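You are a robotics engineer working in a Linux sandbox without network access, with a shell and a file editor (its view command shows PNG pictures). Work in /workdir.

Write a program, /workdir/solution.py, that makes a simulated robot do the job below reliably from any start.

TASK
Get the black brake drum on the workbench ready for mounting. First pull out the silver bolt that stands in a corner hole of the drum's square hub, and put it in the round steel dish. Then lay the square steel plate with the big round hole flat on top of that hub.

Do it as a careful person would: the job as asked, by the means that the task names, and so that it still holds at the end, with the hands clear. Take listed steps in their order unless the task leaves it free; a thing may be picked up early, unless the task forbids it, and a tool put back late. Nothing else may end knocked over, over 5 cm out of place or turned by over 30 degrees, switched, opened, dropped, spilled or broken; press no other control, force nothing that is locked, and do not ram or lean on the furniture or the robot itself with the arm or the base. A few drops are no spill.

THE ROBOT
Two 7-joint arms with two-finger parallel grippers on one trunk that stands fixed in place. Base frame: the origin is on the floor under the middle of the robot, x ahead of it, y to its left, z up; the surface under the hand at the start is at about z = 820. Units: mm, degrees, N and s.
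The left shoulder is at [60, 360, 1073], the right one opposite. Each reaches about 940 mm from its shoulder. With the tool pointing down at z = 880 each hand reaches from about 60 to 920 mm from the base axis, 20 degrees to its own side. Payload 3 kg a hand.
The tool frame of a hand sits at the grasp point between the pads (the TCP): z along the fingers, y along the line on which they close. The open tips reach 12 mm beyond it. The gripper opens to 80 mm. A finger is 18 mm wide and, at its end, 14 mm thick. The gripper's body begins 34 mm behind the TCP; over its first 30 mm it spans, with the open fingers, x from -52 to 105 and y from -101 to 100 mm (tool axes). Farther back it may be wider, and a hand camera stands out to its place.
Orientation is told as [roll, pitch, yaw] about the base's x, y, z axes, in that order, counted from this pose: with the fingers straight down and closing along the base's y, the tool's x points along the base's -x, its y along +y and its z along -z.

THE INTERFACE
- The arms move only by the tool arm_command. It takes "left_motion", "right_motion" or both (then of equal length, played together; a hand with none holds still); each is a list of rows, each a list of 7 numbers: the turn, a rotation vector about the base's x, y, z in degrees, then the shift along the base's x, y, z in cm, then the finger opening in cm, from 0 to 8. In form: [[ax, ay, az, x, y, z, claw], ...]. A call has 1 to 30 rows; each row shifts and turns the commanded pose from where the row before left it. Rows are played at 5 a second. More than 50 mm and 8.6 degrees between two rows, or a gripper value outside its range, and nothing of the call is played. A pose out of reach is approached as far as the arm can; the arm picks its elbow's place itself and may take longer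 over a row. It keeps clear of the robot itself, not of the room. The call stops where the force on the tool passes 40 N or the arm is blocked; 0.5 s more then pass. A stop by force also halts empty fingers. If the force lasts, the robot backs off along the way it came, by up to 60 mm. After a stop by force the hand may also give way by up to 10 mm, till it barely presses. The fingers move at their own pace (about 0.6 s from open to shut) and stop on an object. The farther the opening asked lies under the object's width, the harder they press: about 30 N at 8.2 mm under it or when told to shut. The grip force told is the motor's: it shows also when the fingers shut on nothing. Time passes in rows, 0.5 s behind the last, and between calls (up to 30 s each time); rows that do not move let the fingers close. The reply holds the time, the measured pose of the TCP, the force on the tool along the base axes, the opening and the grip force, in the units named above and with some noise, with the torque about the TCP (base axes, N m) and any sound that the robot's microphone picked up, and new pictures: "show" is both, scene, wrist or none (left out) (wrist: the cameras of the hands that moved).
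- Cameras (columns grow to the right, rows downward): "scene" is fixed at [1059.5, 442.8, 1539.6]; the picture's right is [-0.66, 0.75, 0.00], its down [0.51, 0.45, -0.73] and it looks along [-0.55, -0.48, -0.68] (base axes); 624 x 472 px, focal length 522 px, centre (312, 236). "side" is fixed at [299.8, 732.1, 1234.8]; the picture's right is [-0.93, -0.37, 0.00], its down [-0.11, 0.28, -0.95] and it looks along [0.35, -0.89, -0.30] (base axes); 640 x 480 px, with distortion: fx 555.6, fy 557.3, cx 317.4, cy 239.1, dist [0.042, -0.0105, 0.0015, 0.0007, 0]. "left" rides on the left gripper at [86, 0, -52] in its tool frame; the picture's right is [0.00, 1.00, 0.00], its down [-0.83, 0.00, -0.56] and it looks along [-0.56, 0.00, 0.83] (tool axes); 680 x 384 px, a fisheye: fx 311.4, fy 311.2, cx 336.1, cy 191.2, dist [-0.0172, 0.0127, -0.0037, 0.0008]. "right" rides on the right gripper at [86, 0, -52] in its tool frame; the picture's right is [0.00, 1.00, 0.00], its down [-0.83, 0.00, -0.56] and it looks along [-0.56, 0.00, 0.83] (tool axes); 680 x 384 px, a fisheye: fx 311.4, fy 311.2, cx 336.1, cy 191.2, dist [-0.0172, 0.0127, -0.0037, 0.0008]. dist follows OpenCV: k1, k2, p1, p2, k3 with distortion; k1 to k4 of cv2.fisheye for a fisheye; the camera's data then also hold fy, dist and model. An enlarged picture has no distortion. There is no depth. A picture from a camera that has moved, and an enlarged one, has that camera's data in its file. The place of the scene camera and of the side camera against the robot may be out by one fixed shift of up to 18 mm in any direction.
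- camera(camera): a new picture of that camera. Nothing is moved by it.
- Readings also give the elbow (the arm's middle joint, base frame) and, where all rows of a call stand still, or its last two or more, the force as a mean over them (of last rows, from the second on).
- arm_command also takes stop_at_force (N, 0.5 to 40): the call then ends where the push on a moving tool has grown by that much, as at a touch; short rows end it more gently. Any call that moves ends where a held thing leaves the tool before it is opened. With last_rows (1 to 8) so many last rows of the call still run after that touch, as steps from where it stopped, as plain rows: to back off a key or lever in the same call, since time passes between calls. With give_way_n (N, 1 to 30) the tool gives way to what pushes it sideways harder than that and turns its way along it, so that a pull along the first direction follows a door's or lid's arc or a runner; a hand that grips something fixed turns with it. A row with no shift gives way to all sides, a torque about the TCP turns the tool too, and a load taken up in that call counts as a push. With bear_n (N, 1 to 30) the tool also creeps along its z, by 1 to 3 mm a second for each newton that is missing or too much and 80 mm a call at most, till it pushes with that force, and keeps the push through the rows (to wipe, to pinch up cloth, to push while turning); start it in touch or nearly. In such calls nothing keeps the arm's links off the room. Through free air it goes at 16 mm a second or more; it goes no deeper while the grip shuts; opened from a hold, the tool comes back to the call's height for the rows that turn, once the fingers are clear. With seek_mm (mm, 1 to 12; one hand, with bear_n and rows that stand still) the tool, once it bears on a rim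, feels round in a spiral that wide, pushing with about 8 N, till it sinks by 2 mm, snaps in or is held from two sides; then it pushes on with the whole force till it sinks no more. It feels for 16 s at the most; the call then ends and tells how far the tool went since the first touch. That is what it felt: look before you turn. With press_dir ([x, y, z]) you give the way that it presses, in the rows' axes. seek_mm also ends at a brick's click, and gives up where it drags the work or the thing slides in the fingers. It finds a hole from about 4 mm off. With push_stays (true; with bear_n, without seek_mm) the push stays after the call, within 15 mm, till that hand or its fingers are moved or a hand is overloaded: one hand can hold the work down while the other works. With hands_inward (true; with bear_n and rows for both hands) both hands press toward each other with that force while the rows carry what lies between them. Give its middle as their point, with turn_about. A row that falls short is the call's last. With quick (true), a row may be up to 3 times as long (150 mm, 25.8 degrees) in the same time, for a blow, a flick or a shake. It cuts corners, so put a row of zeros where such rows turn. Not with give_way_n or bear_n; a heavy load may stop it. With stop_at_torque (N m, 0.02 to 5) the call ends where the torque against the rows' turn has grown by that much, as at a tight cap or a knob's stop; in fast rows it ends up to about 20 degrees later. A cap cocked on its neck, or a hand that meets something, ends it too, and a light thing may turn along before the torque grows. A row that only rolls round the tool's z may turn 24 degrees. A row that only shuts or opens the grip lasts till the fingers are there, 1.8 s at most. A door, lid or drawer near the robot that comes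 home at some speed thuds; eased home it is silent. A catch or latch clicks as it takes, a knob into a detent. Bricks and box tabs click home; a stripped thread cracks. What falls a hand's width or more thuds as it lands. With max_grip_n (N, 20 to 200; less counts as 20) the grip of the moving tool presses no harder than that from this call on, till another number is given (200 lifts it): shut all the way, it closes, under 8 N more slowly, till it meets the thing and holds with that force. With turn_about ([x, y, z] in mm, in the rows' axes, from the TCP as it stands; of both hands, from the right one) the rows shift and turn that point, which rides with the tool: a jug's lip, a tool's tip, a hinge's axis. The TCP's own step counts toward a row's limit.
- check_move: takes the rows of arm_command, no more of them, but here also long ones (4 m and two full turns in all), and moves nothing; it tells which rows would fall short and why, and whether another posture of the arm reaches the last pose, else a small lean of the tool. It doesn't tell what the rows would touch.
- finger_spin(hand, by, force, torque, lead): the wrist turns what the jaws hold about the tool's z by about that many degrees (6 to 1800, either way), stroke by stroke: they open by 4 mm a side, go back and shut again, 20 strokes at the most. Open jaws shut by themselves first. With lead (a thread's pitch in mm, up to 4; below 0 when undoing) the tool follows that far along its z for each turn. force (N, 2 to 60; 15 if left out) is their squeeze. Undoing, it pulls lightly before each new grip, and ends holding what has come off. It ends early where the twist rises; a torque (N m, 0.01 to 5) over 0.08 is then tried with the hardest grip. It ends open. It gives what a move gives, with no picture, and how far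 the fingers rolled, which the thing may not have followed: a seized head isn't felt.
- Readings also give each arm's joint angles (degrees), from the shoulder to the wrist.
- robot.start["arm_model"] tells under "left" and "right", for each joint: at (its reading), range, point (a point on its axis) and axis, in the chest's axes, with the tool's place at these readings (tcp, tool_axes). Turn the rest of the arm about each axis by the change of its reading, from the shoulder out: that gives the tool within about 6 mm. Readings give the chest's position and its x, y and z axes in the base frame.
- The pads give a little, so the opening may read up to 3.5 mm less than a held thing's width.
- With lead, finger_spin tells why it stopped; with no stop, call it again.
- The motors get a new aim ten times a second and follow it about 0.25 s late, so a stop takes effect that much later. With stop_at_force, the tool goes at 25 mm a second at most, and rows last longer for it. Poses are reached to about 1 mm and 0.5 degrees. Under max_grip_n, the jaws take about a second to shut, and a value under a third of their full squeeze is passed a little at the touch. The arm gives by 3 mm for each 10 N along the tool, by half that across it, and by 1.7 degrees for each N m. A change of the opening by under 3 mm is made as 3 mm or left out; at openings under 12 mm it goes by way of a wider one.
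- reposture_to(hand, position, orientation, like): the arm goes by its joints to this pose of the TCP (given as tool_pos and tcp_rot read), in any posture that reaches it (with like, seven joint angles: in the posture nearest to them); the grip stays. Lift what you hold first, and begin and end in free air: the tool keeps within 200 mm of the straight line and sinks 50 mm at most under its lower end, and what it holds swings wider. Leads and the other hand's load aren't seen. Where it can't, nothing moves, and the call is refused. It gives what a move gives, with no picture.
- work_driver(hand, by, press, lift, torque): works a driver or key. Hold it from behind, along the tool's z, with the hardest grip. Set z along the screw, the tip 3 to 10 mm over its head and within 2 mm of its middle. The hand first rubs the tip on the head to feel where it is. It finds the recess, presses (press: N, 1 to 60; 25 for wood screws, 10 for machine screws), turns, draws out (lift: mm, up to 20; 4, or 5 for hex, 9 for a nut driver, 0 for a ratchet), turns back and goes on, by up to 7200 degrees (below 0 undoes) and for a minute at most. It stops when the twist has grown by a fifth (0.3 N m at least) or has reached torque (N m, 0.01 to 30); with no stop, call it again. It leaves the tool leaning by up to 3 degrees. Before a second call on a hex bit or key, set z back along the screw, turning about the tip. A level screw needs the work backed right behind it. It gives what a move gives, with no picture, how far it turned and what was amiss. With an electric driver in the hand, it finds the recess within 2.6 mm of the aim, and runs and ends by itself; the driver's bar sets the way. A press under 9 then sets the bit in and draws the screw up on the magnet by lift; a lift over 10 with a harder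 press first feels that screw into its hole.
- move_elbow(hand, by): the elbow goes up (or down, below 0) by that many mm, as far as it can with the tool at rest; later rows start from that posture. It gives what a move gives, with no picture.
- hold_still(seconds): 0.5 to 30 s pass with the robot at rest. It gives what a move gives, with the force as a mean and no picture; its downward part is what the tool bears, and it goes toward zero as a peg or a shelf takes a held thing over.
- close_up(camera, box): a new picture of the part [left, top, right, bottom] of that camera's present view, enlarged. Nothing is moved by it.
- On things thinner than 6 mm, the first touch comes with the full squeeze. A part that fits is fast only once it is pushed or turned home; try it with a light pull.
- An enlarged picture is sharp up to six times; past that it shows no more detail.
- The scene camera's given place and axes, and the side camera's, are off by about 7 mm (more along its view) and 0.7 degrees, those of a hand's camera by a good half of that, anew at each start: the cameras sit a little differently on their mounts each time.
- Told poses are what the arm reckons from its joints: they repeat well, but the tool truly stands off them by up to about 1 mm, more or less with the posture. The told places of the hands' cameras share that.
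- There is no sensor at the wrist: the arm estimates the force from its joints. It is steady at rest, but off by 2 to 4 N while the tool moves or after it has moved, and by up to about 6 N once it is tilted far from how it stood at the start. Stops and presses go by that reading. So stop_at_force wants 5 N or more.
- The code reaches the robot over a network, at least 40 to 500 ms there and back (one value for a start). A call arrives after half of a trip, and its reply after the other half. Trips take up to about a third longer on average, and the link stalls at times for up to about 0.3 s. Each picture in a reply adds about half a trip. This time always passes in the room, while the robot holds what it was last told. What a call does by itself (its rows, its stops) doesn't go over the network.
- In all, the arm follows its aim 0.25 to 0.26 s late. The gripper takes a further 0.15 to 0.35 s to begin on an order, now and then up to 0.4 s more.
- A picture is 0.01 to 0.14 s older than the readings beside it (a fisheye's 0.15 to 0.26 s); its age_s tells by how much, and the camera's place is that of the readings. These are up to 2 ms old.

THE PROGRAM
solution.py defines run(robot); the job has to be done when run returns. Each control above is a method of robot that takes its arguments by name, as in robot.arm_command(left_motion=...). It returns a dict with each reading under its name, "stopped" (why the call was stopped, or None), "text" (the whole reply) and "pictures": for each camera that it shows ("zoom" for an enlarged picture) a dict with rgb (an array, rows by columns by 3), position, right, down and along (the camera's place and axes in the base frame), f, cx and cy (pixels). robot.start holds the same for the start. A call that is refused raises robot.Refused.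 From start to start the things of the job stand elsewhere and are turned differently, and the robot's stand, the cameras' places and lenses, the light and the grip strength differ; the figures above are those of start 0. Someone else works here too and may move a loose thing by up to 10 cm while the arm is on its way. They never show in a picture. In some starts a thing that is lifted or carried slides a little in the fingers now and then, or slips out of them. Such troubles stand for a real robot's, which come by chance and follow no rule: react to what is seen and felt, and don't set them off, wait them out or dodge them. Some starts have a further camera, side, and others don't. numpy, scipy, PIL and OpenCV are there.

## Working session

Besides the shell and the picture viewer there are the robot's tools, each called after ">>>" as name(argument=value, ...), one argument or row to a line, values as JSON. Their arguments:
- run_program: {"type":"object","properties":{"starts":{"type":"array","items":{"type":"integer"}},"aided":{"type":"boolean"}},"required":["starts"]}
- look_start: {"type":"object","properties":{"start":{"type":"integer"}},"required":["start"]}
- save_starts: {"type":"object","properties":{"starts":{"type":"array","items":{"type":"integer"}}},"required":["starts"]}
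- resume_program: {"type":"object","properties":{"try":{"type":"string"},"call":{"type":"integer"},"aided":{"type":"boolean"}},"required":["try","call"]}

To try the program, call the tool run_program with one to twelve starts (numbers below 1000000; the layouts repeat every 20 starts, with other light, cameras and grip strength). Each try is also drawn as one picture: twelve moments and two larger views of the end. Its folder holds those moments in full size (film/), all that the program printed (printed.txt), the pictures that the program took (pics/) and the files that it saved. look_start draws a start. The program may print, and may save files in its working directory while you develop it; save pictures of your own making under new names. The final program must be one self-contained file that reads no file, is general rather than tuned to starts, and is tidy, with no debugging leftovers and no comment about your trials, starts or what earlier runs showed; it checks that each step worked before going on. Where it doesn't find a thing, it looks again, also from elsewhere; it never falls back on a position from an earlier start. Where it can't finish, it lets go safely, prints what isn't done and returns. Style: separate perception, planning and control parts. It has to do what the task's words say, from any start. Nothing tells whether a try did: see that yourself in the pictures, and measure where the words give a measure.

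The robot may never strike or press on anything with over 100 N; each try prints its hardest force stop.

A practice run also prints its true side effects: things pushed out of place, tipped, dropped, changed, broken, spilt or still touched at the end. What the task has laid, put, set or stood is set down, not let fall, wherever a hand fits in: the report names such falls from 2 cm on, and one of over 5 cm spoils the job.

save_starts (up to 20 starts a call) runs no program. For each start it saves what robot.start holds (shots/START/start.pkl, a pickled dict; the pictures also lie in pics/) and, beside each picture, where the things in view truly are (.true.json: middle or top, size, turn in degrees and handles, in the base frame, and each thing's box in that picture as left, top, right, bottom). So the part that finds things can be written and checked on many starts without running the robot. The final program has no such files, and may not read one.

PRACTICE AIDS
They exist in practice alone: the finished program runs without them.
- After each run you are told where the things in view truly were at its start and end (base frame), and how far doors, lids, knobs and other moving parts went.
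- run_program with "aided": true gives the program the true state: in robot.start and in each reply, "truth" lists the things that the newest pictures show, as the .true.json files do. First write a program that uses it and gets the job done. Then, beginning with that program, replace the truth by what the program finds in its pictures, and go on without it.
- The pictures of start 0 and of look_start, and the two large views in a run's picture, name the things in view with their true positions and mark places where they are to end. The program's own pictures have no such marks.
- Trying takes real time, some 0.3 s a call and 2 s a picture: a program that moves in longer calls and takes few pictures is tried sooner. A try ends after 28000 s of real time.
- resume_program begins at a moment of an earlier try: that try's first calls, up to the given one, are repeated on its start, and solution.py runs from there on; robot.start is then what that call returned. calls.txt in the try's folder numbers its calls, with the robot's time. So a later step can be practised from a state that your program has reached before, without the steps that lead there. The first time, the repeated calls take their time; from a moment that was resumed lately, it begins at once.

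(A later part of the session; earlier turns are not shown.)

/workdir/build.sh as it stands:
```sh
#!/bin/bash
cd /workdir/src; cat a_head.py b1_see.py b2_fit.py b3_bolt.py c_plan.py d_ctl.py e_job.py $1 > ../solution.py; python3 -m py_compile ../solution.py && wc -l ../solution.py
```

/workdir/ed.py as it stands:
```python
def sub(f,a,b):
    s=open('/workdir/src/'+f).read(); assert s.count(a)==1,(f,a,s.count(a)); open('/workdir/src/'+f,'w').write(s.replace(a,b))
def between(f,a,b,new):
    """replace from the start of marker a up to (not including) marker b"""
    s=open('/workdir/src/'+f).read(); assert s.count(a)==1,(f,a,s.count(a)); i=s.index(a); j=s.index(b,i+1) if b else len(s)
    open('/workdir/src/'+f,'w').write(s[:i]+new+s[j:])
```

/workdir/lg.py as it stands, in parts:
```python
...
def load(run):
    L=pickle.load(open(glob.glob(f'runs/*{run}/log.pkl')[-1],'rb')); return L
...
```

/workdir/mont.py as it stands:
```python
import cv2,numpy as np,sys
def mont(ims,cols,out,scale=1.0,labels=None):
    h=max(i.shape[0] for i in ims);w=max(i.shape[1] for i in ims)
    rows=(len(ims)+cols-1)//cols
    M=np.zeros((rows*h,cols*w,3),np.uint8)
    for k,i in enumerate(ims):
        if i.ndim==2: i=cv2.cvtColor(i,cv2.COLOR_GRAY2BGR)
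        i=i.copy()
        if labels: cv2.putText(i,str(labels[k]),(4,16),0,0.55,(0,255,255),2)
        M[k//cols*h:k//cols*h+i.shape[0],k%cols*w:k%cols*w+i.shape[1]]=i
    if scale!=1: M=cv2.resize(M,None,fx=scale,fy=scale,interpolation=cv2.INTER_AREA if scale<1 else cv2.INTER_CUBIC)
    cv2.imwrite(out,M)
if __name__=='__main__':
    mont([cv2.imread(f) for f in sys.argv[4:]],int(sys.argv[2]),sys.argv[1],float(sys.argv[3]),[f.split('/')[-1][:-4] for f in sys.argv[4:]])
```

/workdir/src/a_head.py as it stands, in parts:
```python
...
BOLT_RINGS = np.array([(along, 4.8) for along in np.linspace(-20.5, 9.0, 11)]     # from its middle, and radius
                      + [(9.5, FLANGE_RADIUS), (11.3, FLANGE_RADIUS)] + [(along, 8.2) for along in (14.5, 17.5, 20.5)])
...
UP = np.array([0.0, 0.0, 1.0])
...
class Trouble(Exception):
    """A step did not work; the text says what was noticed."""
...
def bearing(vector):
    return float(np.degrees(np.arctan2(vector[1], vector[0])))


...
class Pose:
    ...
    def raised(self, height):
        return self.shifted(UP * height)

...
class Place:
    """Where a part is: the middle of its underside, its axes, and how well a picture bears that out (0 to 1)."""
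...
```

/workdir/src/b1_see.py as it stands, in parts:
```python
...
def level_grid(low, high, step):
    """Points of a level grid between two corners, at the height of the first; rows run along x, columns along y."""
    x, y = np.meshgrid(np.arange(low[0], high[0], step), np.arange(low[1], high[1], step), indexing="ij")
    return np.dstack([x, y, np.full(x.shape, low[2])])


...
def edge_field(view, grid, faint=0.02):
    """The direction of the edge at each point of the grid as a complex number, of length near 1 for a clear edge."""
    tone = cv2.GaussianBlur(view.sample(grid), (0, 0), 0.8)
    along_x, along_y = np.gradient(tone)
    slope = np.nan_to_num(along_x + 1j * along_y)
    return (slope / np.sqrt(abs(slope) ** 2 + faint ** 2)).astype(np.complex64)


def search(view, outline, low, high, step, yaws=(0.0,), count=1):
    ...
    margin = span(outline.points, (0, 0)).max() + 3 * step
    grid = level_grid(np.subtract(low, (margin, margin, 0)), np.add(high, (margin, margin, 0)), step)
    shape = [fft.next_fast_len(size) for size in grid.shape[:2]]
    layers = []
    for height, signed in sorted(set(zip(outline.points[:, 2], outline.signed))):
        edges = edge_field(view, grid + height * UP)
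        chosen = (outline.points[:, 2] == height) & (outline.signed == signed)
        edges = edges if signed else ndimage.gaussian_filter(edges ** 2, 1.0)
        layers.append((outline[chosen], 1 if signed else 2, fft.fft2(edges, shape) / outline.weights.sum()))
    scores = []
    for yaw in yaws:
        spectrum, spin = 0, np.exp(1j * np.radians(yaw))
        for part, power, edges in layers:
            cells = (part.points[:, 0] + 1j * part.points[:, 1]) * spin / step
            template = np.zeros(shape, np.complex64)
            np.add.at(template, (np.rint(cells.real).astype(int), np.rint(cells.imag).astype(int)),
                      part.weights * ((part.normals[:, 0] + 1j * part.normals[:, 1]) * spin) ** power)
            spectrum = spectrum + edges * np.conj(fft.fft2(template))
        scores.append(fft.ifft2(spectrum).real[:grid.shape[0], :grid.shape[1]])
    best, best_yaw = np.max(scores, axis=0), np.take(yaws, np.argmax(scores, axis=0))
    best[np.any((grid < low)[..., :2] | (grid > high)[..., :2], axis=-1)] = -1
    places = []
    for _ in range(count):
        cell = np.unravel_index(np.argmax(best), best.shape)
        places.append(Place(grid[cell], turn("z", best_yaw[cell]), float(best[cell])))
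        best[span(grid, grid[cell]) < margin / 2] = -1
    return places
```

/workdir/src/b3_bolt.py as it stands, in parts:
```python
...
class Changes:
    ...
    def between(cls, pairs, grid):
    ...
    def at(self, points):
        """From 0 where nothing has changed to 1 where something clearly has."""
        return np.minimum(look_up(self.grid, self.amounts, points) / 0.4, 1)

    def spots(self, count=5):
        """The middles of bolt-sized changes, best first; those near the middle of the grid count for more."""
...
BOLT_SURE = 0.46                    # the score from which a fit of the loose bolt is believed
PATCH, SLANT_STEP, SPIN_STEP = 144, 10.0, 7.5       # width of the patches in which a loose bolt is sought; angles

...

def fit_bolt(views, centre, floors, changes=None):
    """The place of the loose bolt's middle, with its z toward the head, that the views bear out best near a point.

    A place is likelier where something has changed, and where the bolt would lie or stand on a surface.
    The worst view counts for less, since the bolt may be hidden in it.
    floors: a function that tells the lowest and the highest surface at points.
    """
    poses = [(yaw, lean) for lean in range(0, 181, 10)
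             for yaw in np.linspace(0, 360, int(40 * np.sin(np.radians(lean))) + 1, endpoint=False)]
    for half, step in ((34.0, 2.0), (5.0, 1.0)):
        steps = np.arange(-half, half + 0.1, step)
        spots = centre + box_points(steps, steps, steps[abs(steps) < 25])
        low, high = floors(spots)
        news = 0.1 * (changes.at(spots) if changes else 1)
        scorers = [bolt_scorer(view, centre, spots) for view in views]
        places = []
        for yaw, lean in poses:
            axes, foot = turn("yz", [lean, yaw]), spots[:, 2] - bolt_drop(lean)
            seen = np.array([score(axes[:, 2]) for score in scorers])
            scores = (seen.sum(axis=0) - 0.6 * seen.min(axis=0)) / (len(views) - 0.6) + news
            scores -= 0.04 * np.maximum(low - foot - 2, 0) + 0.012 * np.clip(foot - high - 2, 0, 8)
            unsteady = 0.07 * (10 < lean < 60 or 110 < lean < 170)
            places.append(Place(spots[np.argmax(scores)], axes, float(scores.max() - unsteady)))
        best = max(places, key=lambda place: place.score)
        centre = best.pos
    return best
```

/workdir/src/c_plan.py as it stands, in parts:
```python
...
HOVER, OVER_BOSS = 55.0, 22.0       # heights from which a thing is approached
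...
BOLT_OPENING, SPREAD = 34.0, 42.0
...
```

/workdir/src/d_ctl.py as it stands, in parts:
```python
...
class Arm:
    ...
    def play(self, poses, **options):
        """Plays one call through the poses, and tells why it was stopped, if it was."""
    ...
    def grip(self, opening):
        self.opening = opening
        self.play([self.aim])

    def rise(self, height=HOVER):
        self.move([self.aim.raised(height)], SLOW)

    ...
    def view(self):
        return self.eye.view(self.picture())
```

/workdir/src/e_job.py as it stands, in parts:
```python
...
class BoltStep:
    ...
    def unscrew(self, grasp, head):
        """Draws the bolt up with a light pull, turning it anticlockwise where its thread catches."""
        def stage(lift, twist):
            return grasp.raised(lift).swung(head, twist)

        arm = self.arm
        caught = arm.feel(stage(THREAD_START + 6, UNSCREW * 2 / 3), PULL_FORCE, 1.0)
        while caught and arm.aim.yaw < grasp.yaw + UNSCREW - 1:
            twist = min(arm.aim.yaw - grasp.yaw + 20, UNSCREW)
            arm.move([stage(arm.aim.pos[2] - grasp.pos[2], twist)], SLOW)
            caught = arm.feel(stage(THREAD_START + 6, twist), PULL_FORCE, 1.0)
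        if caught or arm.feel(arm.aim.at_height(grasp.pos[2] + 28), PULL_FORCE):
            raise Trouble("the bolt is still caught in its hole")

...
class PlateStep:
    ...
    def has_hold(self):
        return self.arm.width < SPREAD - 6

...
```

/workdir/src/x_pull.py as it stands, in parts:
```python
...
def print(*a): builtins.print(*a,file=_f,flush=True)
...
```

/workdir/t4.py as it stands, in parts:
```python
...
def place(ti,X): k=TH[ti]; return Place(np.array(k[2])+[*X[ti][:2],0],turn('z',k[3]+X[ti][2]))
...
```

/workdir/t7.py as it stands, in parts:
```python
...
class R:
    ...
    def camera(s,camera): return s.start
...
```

View /workdir/runs/026_start64/film.png

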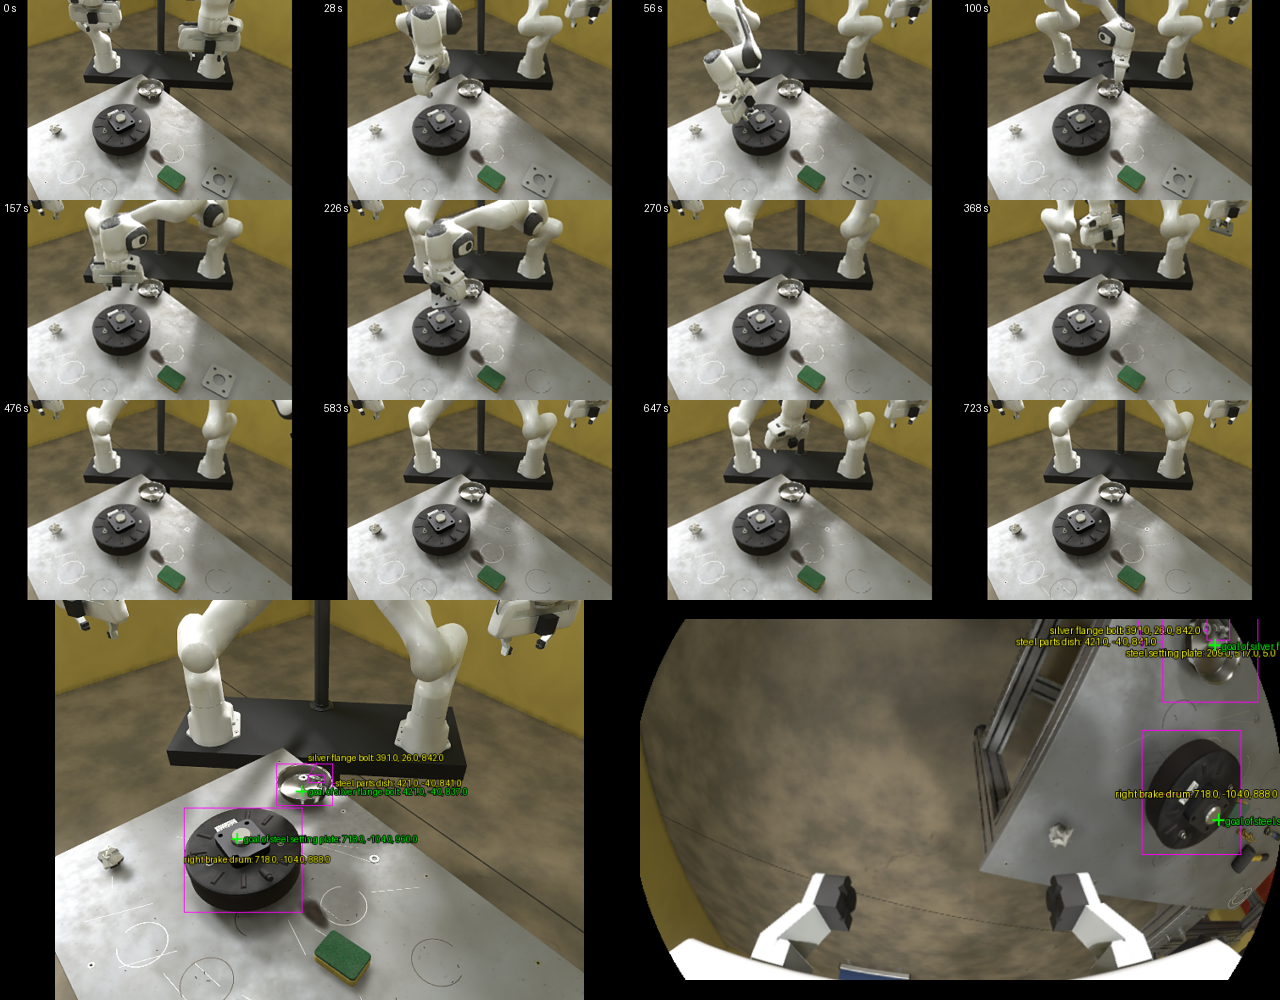

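```bash
cd /workdir; python3 - <<'E'
import cv2,json
from mont import mont
I=['117_left','122_left','127_left','135_left','139_left','146_scene']
mont([cv2.imread(f'runs/026_start64/pics/{i}.png') for i in I],3,'v/m.png',0.8,I)
for i in I[:4]: j=json.load(open(f'runs/026_start64/pics/{i}.json')); print(i,j['position'],j['along'])
E
sed -n '78,112p' runs/026_start64/calls.txt | cut -c1-80 | paste - - - -
```

```text
117_left [799.4, 277.6, 914.2] [0.7266, 0.2151, -0.6526]
122_left [726.9, -7.3, 1018.4] [-0.0893, -0.7528, -0.6522]
127_left [728.6, -5.8, 998.1] [-0.0875, -0.7522, -0.6531]
135_left [612.3, -32.2, 1100.0] [0.4626, -0.3237, -0.8254]
78 159.3 s check_move	79 163.3 s arm_command	80 163.7 s camera	81 164.5 s check_move
82 168.2 s arm_command	83 168.5 s camera	84 171.1 s arm_command	85 172.1 s check_move
86 173.7 s arm_command	87 174.7 s arm_command	88 175.1 s camera	89 177.2 s arm_command
90 181.4 s arm_command	91 183.1 s arm_command	92 183.5 s camera	93 184.7 s arm_command
94 190.5 s arm_command	95 192.8 s arm_command	96 193.1 s camera	97 193.6 s check_move
98 195.6 s arm_command	99 201.8 s arm_command	100 202.2 s camera	101 203.8 s arm_command
102 204.8 s arm_command	103 207.4 s arm_command	104 209.1 s arm_command	105 209.4 s camera
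106 210.6 s arm_command	107 211.9 s arm_command	108 214.1 s arm_command	109 221.2 s arm_command
110 221.6 s check_move	111 224.8 s arm_command	112 225.2 s camera	
```

View /workdir/v/m.png

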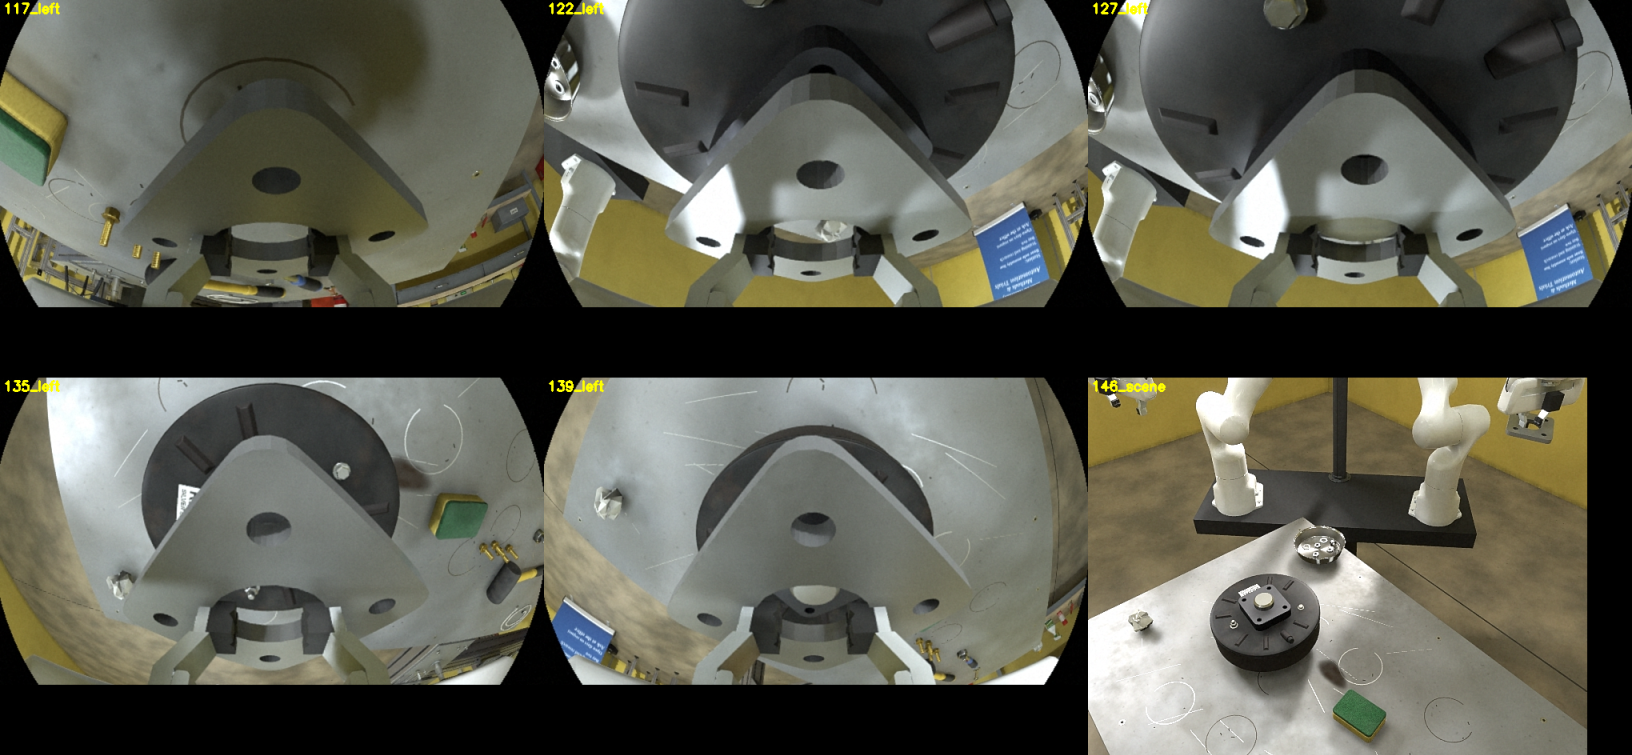

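```bash
cd /workdir; cat > solution.py <<'E'
def run(robot):
    r = robot.start
    print(r['left_width'], r['left_tool_pos'], r['left_tcp_rot'], r['left_grip_force'])
    w = r['left_width']
    for o in (w - 5, w - 10, w - 14, 12):
        r = robot.arm_command(left_motion=[[0, 0, 0, 0, 0, 0, o / 10]])
        p = robot.camera(camera='left')
        T = p['truth']; T = T['things'] if isinstance(T, dict) else T
        print(round(o, 1), r['left_width'], r['left_grip_force'], r['left_wrist_force'], [(t['centre'], t['tilt']) for t in T if 'plate' in t['name']])
E
```

```text
(no output)
```

>>> resume_program(
  try="026_start64",
  call=106,
  aided=true,
)

```text
start 64: the program ran to its end; ended at 217 s after 8 calls; force stops 0; side effects: none; picture: runs/027_start64/film.png
truly, at the start (base frame, mm): silver flange bolt middle [710.0, -152.0, 939.0], turned -50.0 degrees; steel parts dish middle [394.0, -18.0, 841.0], turned 133.0 degrees; steel setting plate middle [897.0, 306.0, 825.0], turned -118.0 degrees; right brake drum middle [718.0, -104.0, 888.0], turned -50.0 degrees; washer middle [389.0, -57.0, 835.0], turned 128.0 degrees; nut middle [425.0, -25.0, 838.0], turned 138.0 degrees; nut middle [384.0, -25.0, 838.0], turned -162.0 degrees
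truly, at the end (base frame, mm): silver flange bolt middle [388.0, 27.0, 842.0], turned 113.0 degrees; steel parts dish middle [394.0, -18.0, 841.0], turned 133.0 degrees; steel setting plate middle [717.0, -105.0, 947.0], turned 128.0 degrees; right brake drum middle [718.0, -104.0, 888.0], turned -50.0 degrees; sponge middle [912.0, 120.0, 836.0]; nut middle [425.0, -25.0, 838.0], turned 138.0 degrees; crumpled paper ball middle [706.0, -426.0, 846.0], turned -135.0 degrees; washer middle [389.0, -57.0, 835.0], turned 128.0 degrees; nut middle [401.0, 14.0, 838.0], turned 168.0 degrees; nut middle [384.0, -25.0, 838.0], turned -162.0 degrees; washer middle [355.0, -10.0, 835.0], turned 128.0 degrees
33.8 [717.7, -101.8, 971.3] [0.0, -15.0, -96.8] 0.1
28.8 26.5 0.1 [0.0, 0.9, -0.7] [([718.0, -104.0, 960.0], 9)]
23.8 24.0 0.0 [0.8, 1.5, 1.2] [([717.0, -105.0, 947.0], 0)]
19.8 20.0 0.0 [0.9, 1.5, 1.3] [([717.0, -105.0, 947.0], 0)]
12 12.0 0.0 [0.8, 1.5, 1.3] [([717.0, -105.0, 947.0], 0)]
```

```bash
cd /workdir; python3 - <<'E'
from ed import *
sub('e_job.py','self.arm.width < SPREAD - 6','self.arm.width < SPREAD - 3')
sub('e_job.py','''        arm = self.arm
        arm.holds = None
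        arm.play([arm.aim.raised(1.5)])
        arm.grip(max(arm.width - 10, 12))
        arm.rise()
''','''        """Shuts the fingers and draws them out of the hole; spreading them again shows that the plate has stayed."""
        arm = self.arm
        arm.play([arm.aim.raised(1.5)])
        arm.grip(0)
        arm.rise(OVER_BOSS)
        arm.grip(SPREAD)
        if self.has_hold():
            raise Trouble("the plate has not come off the fingers")
        arm.holds = None
        arm.rise()
''')
between('b1_see.py','''    scores = []
    for yaw in yaws:''','''    best[np.any(''','''    best, best_yaw = np.full(grid.shape[:2], -1.0), np.zeros(grid.shape[:2])
    for yaw in yaws:
        spectrum, spin = 0, np.exp(1j * np.radians(yaw))
        for part, power, edges in layers:
            cells = (part.points[:, 0] + 1j * part.points[:, 1]) * spin / step
            template = np.zeros(shape, np.complex64)
            np.add.at(template, (np.rint(cells.real).astype(int), np.rint(cells.imag).astype(int)),
                      part.weights * ((part.normals[:, 0] + 1j * part.normals[:, 1]) * spin) ** power)
            spectrum = spectrum + edges * np.conj(fft.fft2(template))
        scores = fft.ifft2(spectrum).real[:grid.shape[0], :grid.shape[1]]
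        best, best_yaw = np.maximum(scores, best), np.where(scores > best, yaw, best_yaw)
''')
sub('b1_see.py','fft.fft2(edges, shape) / outline.weights.sum()','fft.fft2(edges, shape) / float(outline.weights.sum())')
between('b3_bolt.py','''PATCH, SLANT_STEP''','''def fit_bolt''','''PATCH, TEMPLATE = 144, 64           # widths of the patch in which a loose bolt is sought, and of its likeness
SLANT_STEP, SPIN_STEP = 10.0, 7.5


@lru_cache(maxsize=None)
def bolt_templates(slant, spin):
    """How the bolt looks, that far from side-on and with its head in that direction: the edge of its silhouette,
    and its glitter against plainer surroundings."""
    steps = np.arange(TEMPLATE) - TEMPLATE // 2
    spot = (steps[:, None] + 1j * steps) * np.exp(-1j * np.radians(spin))
    x, y = spot.real[..., None], abs(spot.imag[..., None])
    along, radius = BOLT_RINGS.T
    depth = radius * np.sin(np.radians(slant)) * np.sqrt(np.maximum(1 - (y / radius) ** 2, 0))
    rings = np.minimum(radius - y, depth + 0.3 - abs(x - along * np.cos(np.radians(slant))))
    solid = np.interp(spot.real / np.cos(np.radians(min(slant, 85))), along, radius, -9, -9) - abs(spot.imag)
    inside = np.clip(np.maximum(rings.max(axis=2), solid) + 0.5, 0, 1)
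    shank = np.clip(rings[..., along < 2].max(axis=2) + 0.5, 0, 1)
    around = ndimage.maximum_filter(inside, 11) - ndimage.maximum_filter(inside, 3)
    slope = ndimage.gaussian_filter(inside, 0.7, (1, 0)) + 1j * ndimage.gaussian_filter(inside, 0.7, (0, 1))
    silhouette = slope ** 2 / (abs(slope) + 1e-6)
    detail = 0.2 * shank / shank.sum() + 0.2 * inside / inside.sum() - 0.4 * around / around.sum()
    return np.array([silhouette / np.sqrt(120 * abs(silhouette).sum()), detail], np.complex64)


def bolt_scorer(view, centre, spots):
    """A function that tells, for a direction of the bolt's axis, how well the view shows its middle at each spot."""
    sight = centre - view.pos
    axes = Rotation.align_vectors([sight], [UP])[0].as_matrix()
    patch = centre + level_grid((-PATCH / 2, -PATCH / 2, 0), (PATCH / 2, PATCH / 2), 1.0) @ axes.T
    spectra = fft.fft2([edge_field(view, patch, 0.025) ** 2, abs(edge_field(view, patch, 0.06)) ** 2])
    local = (spots - view.pos) @ axes
    corners = local[:, :2] / local[:, 2:] * np.linalg.norm(sight) + (PATCH - TEMPLATE) / 2
    cells = np.rint(corners).astype(int) % PATCH @ (PATCH, 1)

    def score(direction):
        way = direction @ axes
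        slant = np.degrees(np.arcsin(min(abs(way[2]), 1)))
        templates = bolt_templates(SLANT_STEP * round(slant / SLANT_STEP), SPIN_STEP * round(bearing(way) / SPIN_STEP))
        return fft.ifft2((spectra * np.conj(fft.fft2(templates, (PATCH, PATCH)))).sum(axis=0)).real.ravel()[cells]

    return score


''')
sub('b3_bolt.py','''        places = []
        for yaw, lean in poses:''','''        best = Place(centre, score=-np.inf)
        for yaw, lean in poses:''')
sub('b3_bolt.py','''            unsteady = 0.07 * (10 < lean < 60 or 110 < lean < 170)
            places.append(Place(spots[np.argmax(scores)], axes, float(scores.max() - unsteady)))
        best = max(places, key=lambda place: place.score)
''','''            scores -= 0.07 * (10 < lean < 60 or 110 < lean < 170)
            if scores.max() > best.score:
                best = Place(spots[np.argmax(scores)], axes, float(scores.max()))
''')
E
./build.sh; python3 t32.py; time python3 t25.py | cut -c1-400
```

```text
1789 ../solution.py
import 96 MB peak 96 now 0.7s
drum 169 MB peak 106 now 1.6s
dish 169 MB peak 102 now 1.9s
load 234 MB peak 117 now 2.0s
fit 234 MB peak 158 now 4.5s
[630. -28. 841.] 0.5495529770851135
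plate 234 MB peak 189 now 5.0s
Place(pos=array([841.25397154, 361.25397154, 820.        ]), axes=array([[-0.95105652, -0.30901699,  0.        ],
       [ 0.30901699, -0.95105652,  0.        ],
       [ 0.        ,  0.        ,  1.        ]]), score=0.8482446074485779)
chart 234 MB peak 190 now 5.2s
96
HIT [(0.49, 1.0), (0.5, 1.0), (0.51, 1.0), (0.51, 0.42), (0.52, 0.61), (0.54, 1.0), (0.54, 1.0), (0.54, 0.97), (0.54, 0.79), (0.54, 0.42), (0.55, 1.0), (0.55, 0.9), (0.56, 1.0), (0.57, 0.8), (0.59, 1.0), (0.59, 1.0), (0.6, 1.0), (0.61, 1.0), (0.62, 1.0), (0.64, 0.84), (0.64, 1.0), (0.65, 1.0), (0.65, 1.0), (0.65, 0.91), (0.65, 1.0), (0.66, 0.67), (0.66, 0.82), (0.66, 0.99), (0.66, 0.85), (0.66, 0.
WRONG near []
FALSE [(0.32, '021_10', 203, 381, 0.05), (0.32, '021_10', 552, 345, 0.21), (0.32, '021_10', 795, 184, 0.22), (0.33, '019_7', 271, 459, 0.81), (0.33, '021_6', 363, 213, 0.08), (0.34, '021_10', 539, 308, 0.3), (0.37, '021_2', 82, 203, 0.08), (0.38, '021_10', 230, 331, 0.55), (0.38, '021_10', 632, 347, 0.05), (0.39, '019_20', 161, 124, 1.0), (0.41, '021_10', 526, 181, 0.14), (0.41, '021_6', 131, 150,
real	1m27.318s
user	2m50.158s
sys	0m0.710s
```

>>> run_program(
  starts=[70,71,72,73,74,75,76,77,78,79,84,85],
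)

```text
start 70: the program ran to its end; ended at 196 s after 121 calls; force stops 1, the hardest at 40 N; side effects: none; picture: runs/028_start70/film.png
truly, at the start (base frame, mm): silver flange bolt middle [464.0, 419.0, 939.0], turned 79.0 degrees; steel parts dish middle [315.0, 85.0, 841.0], turned -8.0 degrees; steel setting plate middle [321.0, 652.0, 825.0], turned 61.0 degrees; right brake drum middle [422.0, 394.0, 888.0], turned 79.0 degrees; nut middle [329.0, 56.0, 838.0], turned 27.0 degrees; nut middle [286.0, 71.0, 838.0], turned -3.0 degrees; nut middle [318.0, 97.0, 838.0], turned 57.0 degrees; washer middle [350.0, 103.0, 835.0], turned -13.0 degrees; washer middle [294.0, 119.0, 835.0], turned -13.0 degrees; sponge middle [560.0, 630.0, 836.0]
truly, at the end (base frame, mm): silver flange bolt middle [341.0, 77.0, 842.0], turned 80.0 degrees; steel parts dish middle [315.0, 85.0, 841.0], turned -8.0 degrees; steel setting plate middle [422.0, 396.0, 947.0], turned 78.0 degrees; right brake drum middle [422.0, 394.0, 888.0], turned 79.0 degrees

start 71: the program ran to its end; ended at 197 s after 134 calls; force stops 0; side effects: none; picture: runs/028_start71/film.png
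truly, at the start (base frame, mm): silver flange bolt middle [551.0, 269.0, 939.0], turned -87.0 degrees; steel parts dish middle [317.0, 64.0, 841.0], turned 7.0 degrees; steel setting plate middle [295.0, 550.0, 825.0], turned -44.0 degrees; right brake drum middle [586.0, 304.0, 888.0], turned -87.0 degrees; washer middle [346.0, 91.0, 835.0], turned 2.0 degrees; nut middle [338.0, 40.0, 838.0], turned 42.0 degrees; nut middle [317.0, 76.0, 838.0], turned 72.0 degrees; nut middle [293.0, 43.0, 838.0], turned 12.0 degrees; washer middle [288.0, 91.0, 835.0], turned 2.0 degrees
truly, at the end (base frame, mm): silver flange bolt middle [341.0, 60.0, 842.0], turned 93.0 degrees; steel parts dish middle [317.0, 64.0, 841.0], turned 7.0 degrees; steel setting plate middle [585.0, 303.0, 947.0], turned -86.0 degrees; right brake drum middle [586.0, 304.0, 888.0], turned -86.0 degrees
Trouble: the plate has moved.

start 72: the program ran to its end; ended at 215 s after 121 calls; force stops 0; side effects: none; picture: runs/028_start72/film.png
truly, at the start (base frame, mm): silver flange bolt middle [697.0, -85.0, 939.0], turned -166.0 degrees; steel parts dish middle [451.0, -344.0, 841.0], turned 99.0 degrees; steel setting plate middle [559.0, 365.0, 825.0], turned 43.0 degrees; right brake drum middle [738.0, -113.0, 888.0], turned -166.0 degrees; nut middle [475.0, -322.0, 838.0], turned 134.0 degrees; washer middle [423.0, -316.0, 835.0], turned 94.0 degrees; nut middle [439.0, -345.0, 838.0], turned 164.0 degrees; nut middle [473.0, -368.0, 838.0], turned 104.0 degrees; washer middle [425.0, -374.0, 835.0], turned 94.0 degrees; sponge middle [710.0, 230.0, 836.0]
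truly, at the end (base frame, mm): silver flange bolt middle [475.0, -343.0, 842.0], turned 141.0 degrees; steel parts dish middle [451.0, -344.0, 841.0], turned 99.0 degrees; steel setting plate middle [740.0, -114.0, 947.0], turned 17.0 degrees; right brake drum middle [738.0, -113.0, 888.0], turned -166.0 degrees; washer middle [425.0, -374.0, 835.0], turned 94.0 degrees; nut middle [439.0, -345.0, 838.0], turned 164.0 degrees; nut middle [473.0, -368.0, 838.0], turned 104.0 degrees; washer middle [423.0, -316.0, 835.0], turned 94.0 degrees; nut middle [475.0, -322.0, 838.0], turned 134.0 degrees

start 73: the program ran to its end; ended at 192 s after 115 calls; force stops 0; side effects: none; picture: runs/028_start73/film.png
truly, at the start (base frame, mm): silver flange bolt middle [555.0, 7.0, 939.0], turned -123.0 degrees; steel parts dish middle [567.0, -311.0, 841.0], turned 35.0 degrees; steel setting plate middle [758.0, 256.0, 825.0], turned 90.0 degrees; right brake drum middle [604.0, 14.0, 888.0], turned -123.0 degrees; washer middle [529.0, -301.0, 835.0], turned 30.0 degrees; washer middle [580.0, -274.0, 835.0], turned 30.0 degrees; nut middle [561.0, -301.0, 838.0], turned 100.0 degrees; nut middle [555.0, -341.0, 838.0], turned 40.0 degrees; nut middle [597.0, -323.0, 838.0], turned 70.0 degrees
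truly, at the end (base frame, mm): silver flange bolt middle [560.0, -357.0, 842.0], turned -76.0 degrees; steel parts dish middle [567.0, -311.0, 841.0], turned 35.0 degrees; steel setting plate middle [604.0, 14.0, 947.0], turned 57.0 degrees; right brake drum middle [604.0, 14.0, 888.0], turned -123.0 degrees

start 74: the program ran to its end; ended at 207 s after 118 calls; force stops 1, the hardest at 40 N; side effects: none; picture: runs/028_start74/film.png
truly, at the start (base frame, mm): silver flange bolt middle [654.0, -207.0, 939.0], turned -43.0 degrees; steel parts dish middle [414.0, 1.0, 841.0], turned 123.0 degrees; steel setting plate middle [868.0, 416.0, 825.0], turned 122.0 degrees; right brake drum middle [655.0, -158.0, 888.0], turned -43.0 degrees; washer middle [402.0, -37.0, 835.0], turned 118.0 degrees; nut middle [443.0, -12.0, 838.0], turned 128.0 degrees; nut middle [403.0, -5.0, 838.0], turned -172.0 degrees; nut middle [426.0, 30.0, 838.0], turned 158.0 degrees; washer middle [377.0, 15.0, 835.0], turned 118.0 degrees
truly, at the end (base frame, mm): silver flange bolt middle [391.0, 23.0, 843.0], turned -34.0 degrees; steel parts dish middle [413.0, 1.0, 841.0], turned 123.0 degrees; steel setting plate middle [656.0, -158.0, 947.0], turned 142.0 degrees; right brake drum middle [655.0, -158.0, 888.0], turned -43.0 degrees

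start 75: the program ran to its end; ended at 318 s after 172 calls; force stops 0; side effects: none; picture: runs/028_start75/film.png
truly, at the start (base frame, mm): silver flange bolt middle [741.0, -143.0, 939.0], turned -131.0 degrees; steel parts dish middle [401.0, -35.0, 841.0], turned 2.0 degrees; steel setting plate middle [918.0, 337.0, 825.0], turned -152.0 degrees; right brake drum middle [791.0, -143.0, 888.0], turned -131.0 degrees; nut middle [420.0, -61.0, 838.0], turned 37.0 degrees; crumpled paper ball middle [671.0, -461.0, 846.0], turned -135.0 degrees; nut middle [375.0, -53.0, 838.0], turned 7.0 degrees; nut middle [402.0, -23.0, 838.0], turned 67.0 degrees; washer middle [432.0, -10.0, 835.0], turned -3.0 degrees
truly, at the end (base frame, mm): silver flange bolt middle [412.0, 8.0, 842.0], turned 84.0 degrees; steel parts dish middle [401.0, -35.0, 841.0], turned 2.0 degrees; steel setting plate middle [791.0, -143.0, 947.0], turned -136.0 degrees; right brake drum middle [791.0, -143.0, 888.0], turned -131.0 degrees
Trouble: the fingers did not get into the plate's hole.

start 76: the program ran to its end; ended at 317 s after 172 calls; force stops 0; side effects: none; picture: runs/028_start76/film.png
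truly, at the start (base frame, mm): silver flange bolt middle [651.0, -97.0, 939.0], turned -124.0 degrees; steel parts dish middle [591.0, -362.0, 841.0], turned -111.0 degrees; steel setting plate middle [818.0, 323.0, 825.0], turned -132.0 degrees; right brake drum middle [699.0, -91.0, 888.0], turned -124.0 degrees; nut middle [584.0, -331.0, 838.0], turned -106.0 degrees; nut middle [560.0, -369.0, 838.0], turned -76.0 degrees; nut middle [602.0, -367.0, 838.0], turned -46.0 degrees; washer middle [629.0, -349.0, 835.0], turned -116.0 degrees; washer middle [601.0, -400.0, 835.0], turned -116.0 degrees
truly, at the end (base frame, mm): silver flange bolt middle [590.0, -316.0, 842.0], turned -122.0 degrees; steel parts dish middle [591.0, -362.0, 841.0], turned -111.0 degrees; steel setting plate middle [699.0, -91.0, 947.0], turned -131.0 degrees; right brake drum middle [699.0, -91.0, 888.0], turned -124.0 degrees
Trouble: the fingers did not get into the plate's hole.

start 77: the program ran to its end; ended at 169 s after 112 calls; force stops 0; side effects: none; picture: runs/028_start77/film.png
truly, at the start (base frame, mm): silver flange bolt middle [526.0, 434.0, 939.0], turned 99.0 degrees; steel parts dish middle [444.0, 72.0, 841.0], turned -44.0 degrees; steel setting plate middle [333.0, 736.0, 825.0], turned -166.0 degrees; right brake drum middle [495.0, 396.0, 888.0], turned 99.0 degrees; nut middle [453.0, 80.0, 838.0], turned 21.0 degrees; nut middle [438.0, 40.0, 838.0], turned -9.0 degrees; washer middle [483.0, 66.0, 835.0], turned -49.0 degrees; sponge middle [560.0, 630.0, 836.0]; nut middle [413.0, 78.0, 838.0], turned -39.0 degrees; washer middle [447.0, 111.0, 835.0], turned -49.0 degrees
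truly, at the end (base frame, mm): silver flange bolt middle [403.0, 60.0, 842.0], turned 152.0 degrees; steel parts dish middle [444.0, 72.0, 841.0], turned -44.0 degrees; steel setting plate middle [496.0, 398.0, 947.0], turned 95.0 degrees; right brake drum middle [495.0, 396.0, 888.0], turned 99.0 degrees

start 78: the program ran to its end; ended at 264 s after 142 calls; force stops 0; side effects: none; picture: runs/028_start78/film.png
truly, at the start (base frame, mm): silver flange bolt middle [810.0, -192.0, 939.0], turned 163.0 degrees; steel parts dish middle [489.0, 60.0, 841.0], turned 28.0 degrees; steel setting plate middle [835.0, 247.0, 825.0], turned 113.0 degrees; right brake drum middle [830.0, -236.0, 888.0], turned 163.0 degrees; washer middle [506.0, 96.0, 835.0], turned 23.0 degrees; nut middle [484.0, 71.0, 838.0], turned 93.0 degrees; washer middle [452.0, 75.0, 835.0], turned 24.0 degrees; nut middle [517.0, 45.0, 838.0], turned 63.0 degrees; nut middle [474.0, 32.0, 838.0], turned 33.0 degrees; crumpled paper ball middle [671.0, -461.0, 846.0], turned -135.0 degrees
truly, at the end (base frame, mm): silver flange bolt middle [522.0, 26.0, 842.0], turned 62.0 degrees; steel parts dish middle [489.0, 60.0, 841.0], turned 29.0 degrees; steel setting plate middle [830.0, -236.0, 947.0], turned 157.0 degrees; right brake drum middle [830.0, -236.0, 888.0], turned 163.0 degrees

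start 79: the program ran to its end; ended at 298 s after 175 calls; force stops 0; side effects: none; picture: runs/028_start79/film.png
truly, at the start (base frame, mm): silver flange bolt middle [672.0, -53.0, 939.0], turned -135.0 degrees; steel parts dish middle [429.0, -114.0, 841.0], turned 108.0 degrees; steel setting plate middle [929.0, 341.0, 825.0], turned -153.0 degrees; right brake drum middle [721.0, -56.0, 888.0], turned -135.0 degrees; nut middle [454.0, -134.0, 838.0], turned 113.0 degrees; nut middle [449.0, -89.0, 838.0], turned 143.0 degrees; nut middle [418.0, -116.0, 838.0], turned 173.0 degrees; washer middle [408.0, -147.0, 835.0], turned 103.0 degrees; washer middle [397.0, -90.0, 835.0], turned 103.0 degrees; crumpled paper ball middle [671.0, -461.0, 846.0], turned -135.0 degrees
truly, at the end (base frame, mm): silver flange bolt middle [435.0, -69.0, 842.0], turned 88.0 degrees; steel parts dish middle [429.0, -113.0, 841.0], turned 107.0 degrees; steel setting plate middle [967.0, 402.0, 825.0], turned -152.0 degrees; right brake drum middle [721.0, -56.0, 888.0], turned -135.0 degrees
Trouble: the plate has moved.
Trouble: neither arm has a way to move the plate.
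Trouble: neither arm has a way to move the plate.
Trouble: neither arm has a way to move the plate.
Trouble: neither arm has a way to move the plate.
Trouble: neither arm has a way to move the plate.
Trouble: neither arm has a way to move the plate.
Trouble: neither arm has a way to move the plate.
Not done: the plate does not lie flat on the hub.

start 84: the program ran to its end; ended at 189 s after 116 calls; force stops 0; side effects: none; picture: runs/028_start84/film.png
truly, at the start (base frame, mm): silver flange bolt middle [710.0, -152.0, 939.0], turned -50.0 degrees; steel parts dish middle [394.0, -18.0, 841.0], turned 133.0 degrees; steel setting plate middle [897.0, 306.0, 825.0], turned -118.0 degrees; right brake drum middle [718.0, -104.0, 888.0], turned -50.0 degrees
truly, at the end (base frame, mm): silver flange bolt middle [384.0, 27.0, 842.0], turned 113.0 degrees; steel parts dish middle [394.0, -17.0, 841.0], turned 133.0 degrees; steel setting plate middle [718.0, -105.0, 947.0], turned 130.0 degrees; right brake drum middle [718.0, -104.0, 888.0], turned -50.0 degrees

start 85: the program ran to its end; ended at 234 s after 141 calls; force stops 0; side effects: none; picture: runs/028_start85/film.png
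truly, at the start (base frame, mm): silver flange bolt middle [711.0, -111.0, 939.0], turned -138.0 degrees; steel parts dish middle [532.0, 21.0, 841.0], turned 123.0 degrees; steel setting plate middle [842.0, 377.0, 825.0], turned 160.0 degrees; right brake drum middle [759.0, -116.0, 888.0], turned -137.0 degrees; washer middle [520.0, -17.0, 835.0], turned 118.0 degrees; nut middle [561.0, 9.0, 838.0], turned 128.0 degrees; nut middle [544.0, 51.0, 838.0], turned 158.0 degrees; washer middle [495.0, 35.0, 835.0], turned 118.0 degrees; nut middle [521.0, 16.0, 838.0], turned -172.0 degrees; crumpled paper ball middle [706.0, -426.0, 846.0], turned -135.0 degrees
truly, at the end (base frame, mm): silver flange bolt middle [555.0, 31.0, 842.0], turned -58.0 degrees; steel parts dish middle [532.0, 21.0, 841.0], turned 123.0 degrees; steel setting plate middle [761.0, -115.0, 947.0], turned -138.0 degrees; right brake drum middle [760.0, -116.0, 888.0], turned -138.0 degrees
```

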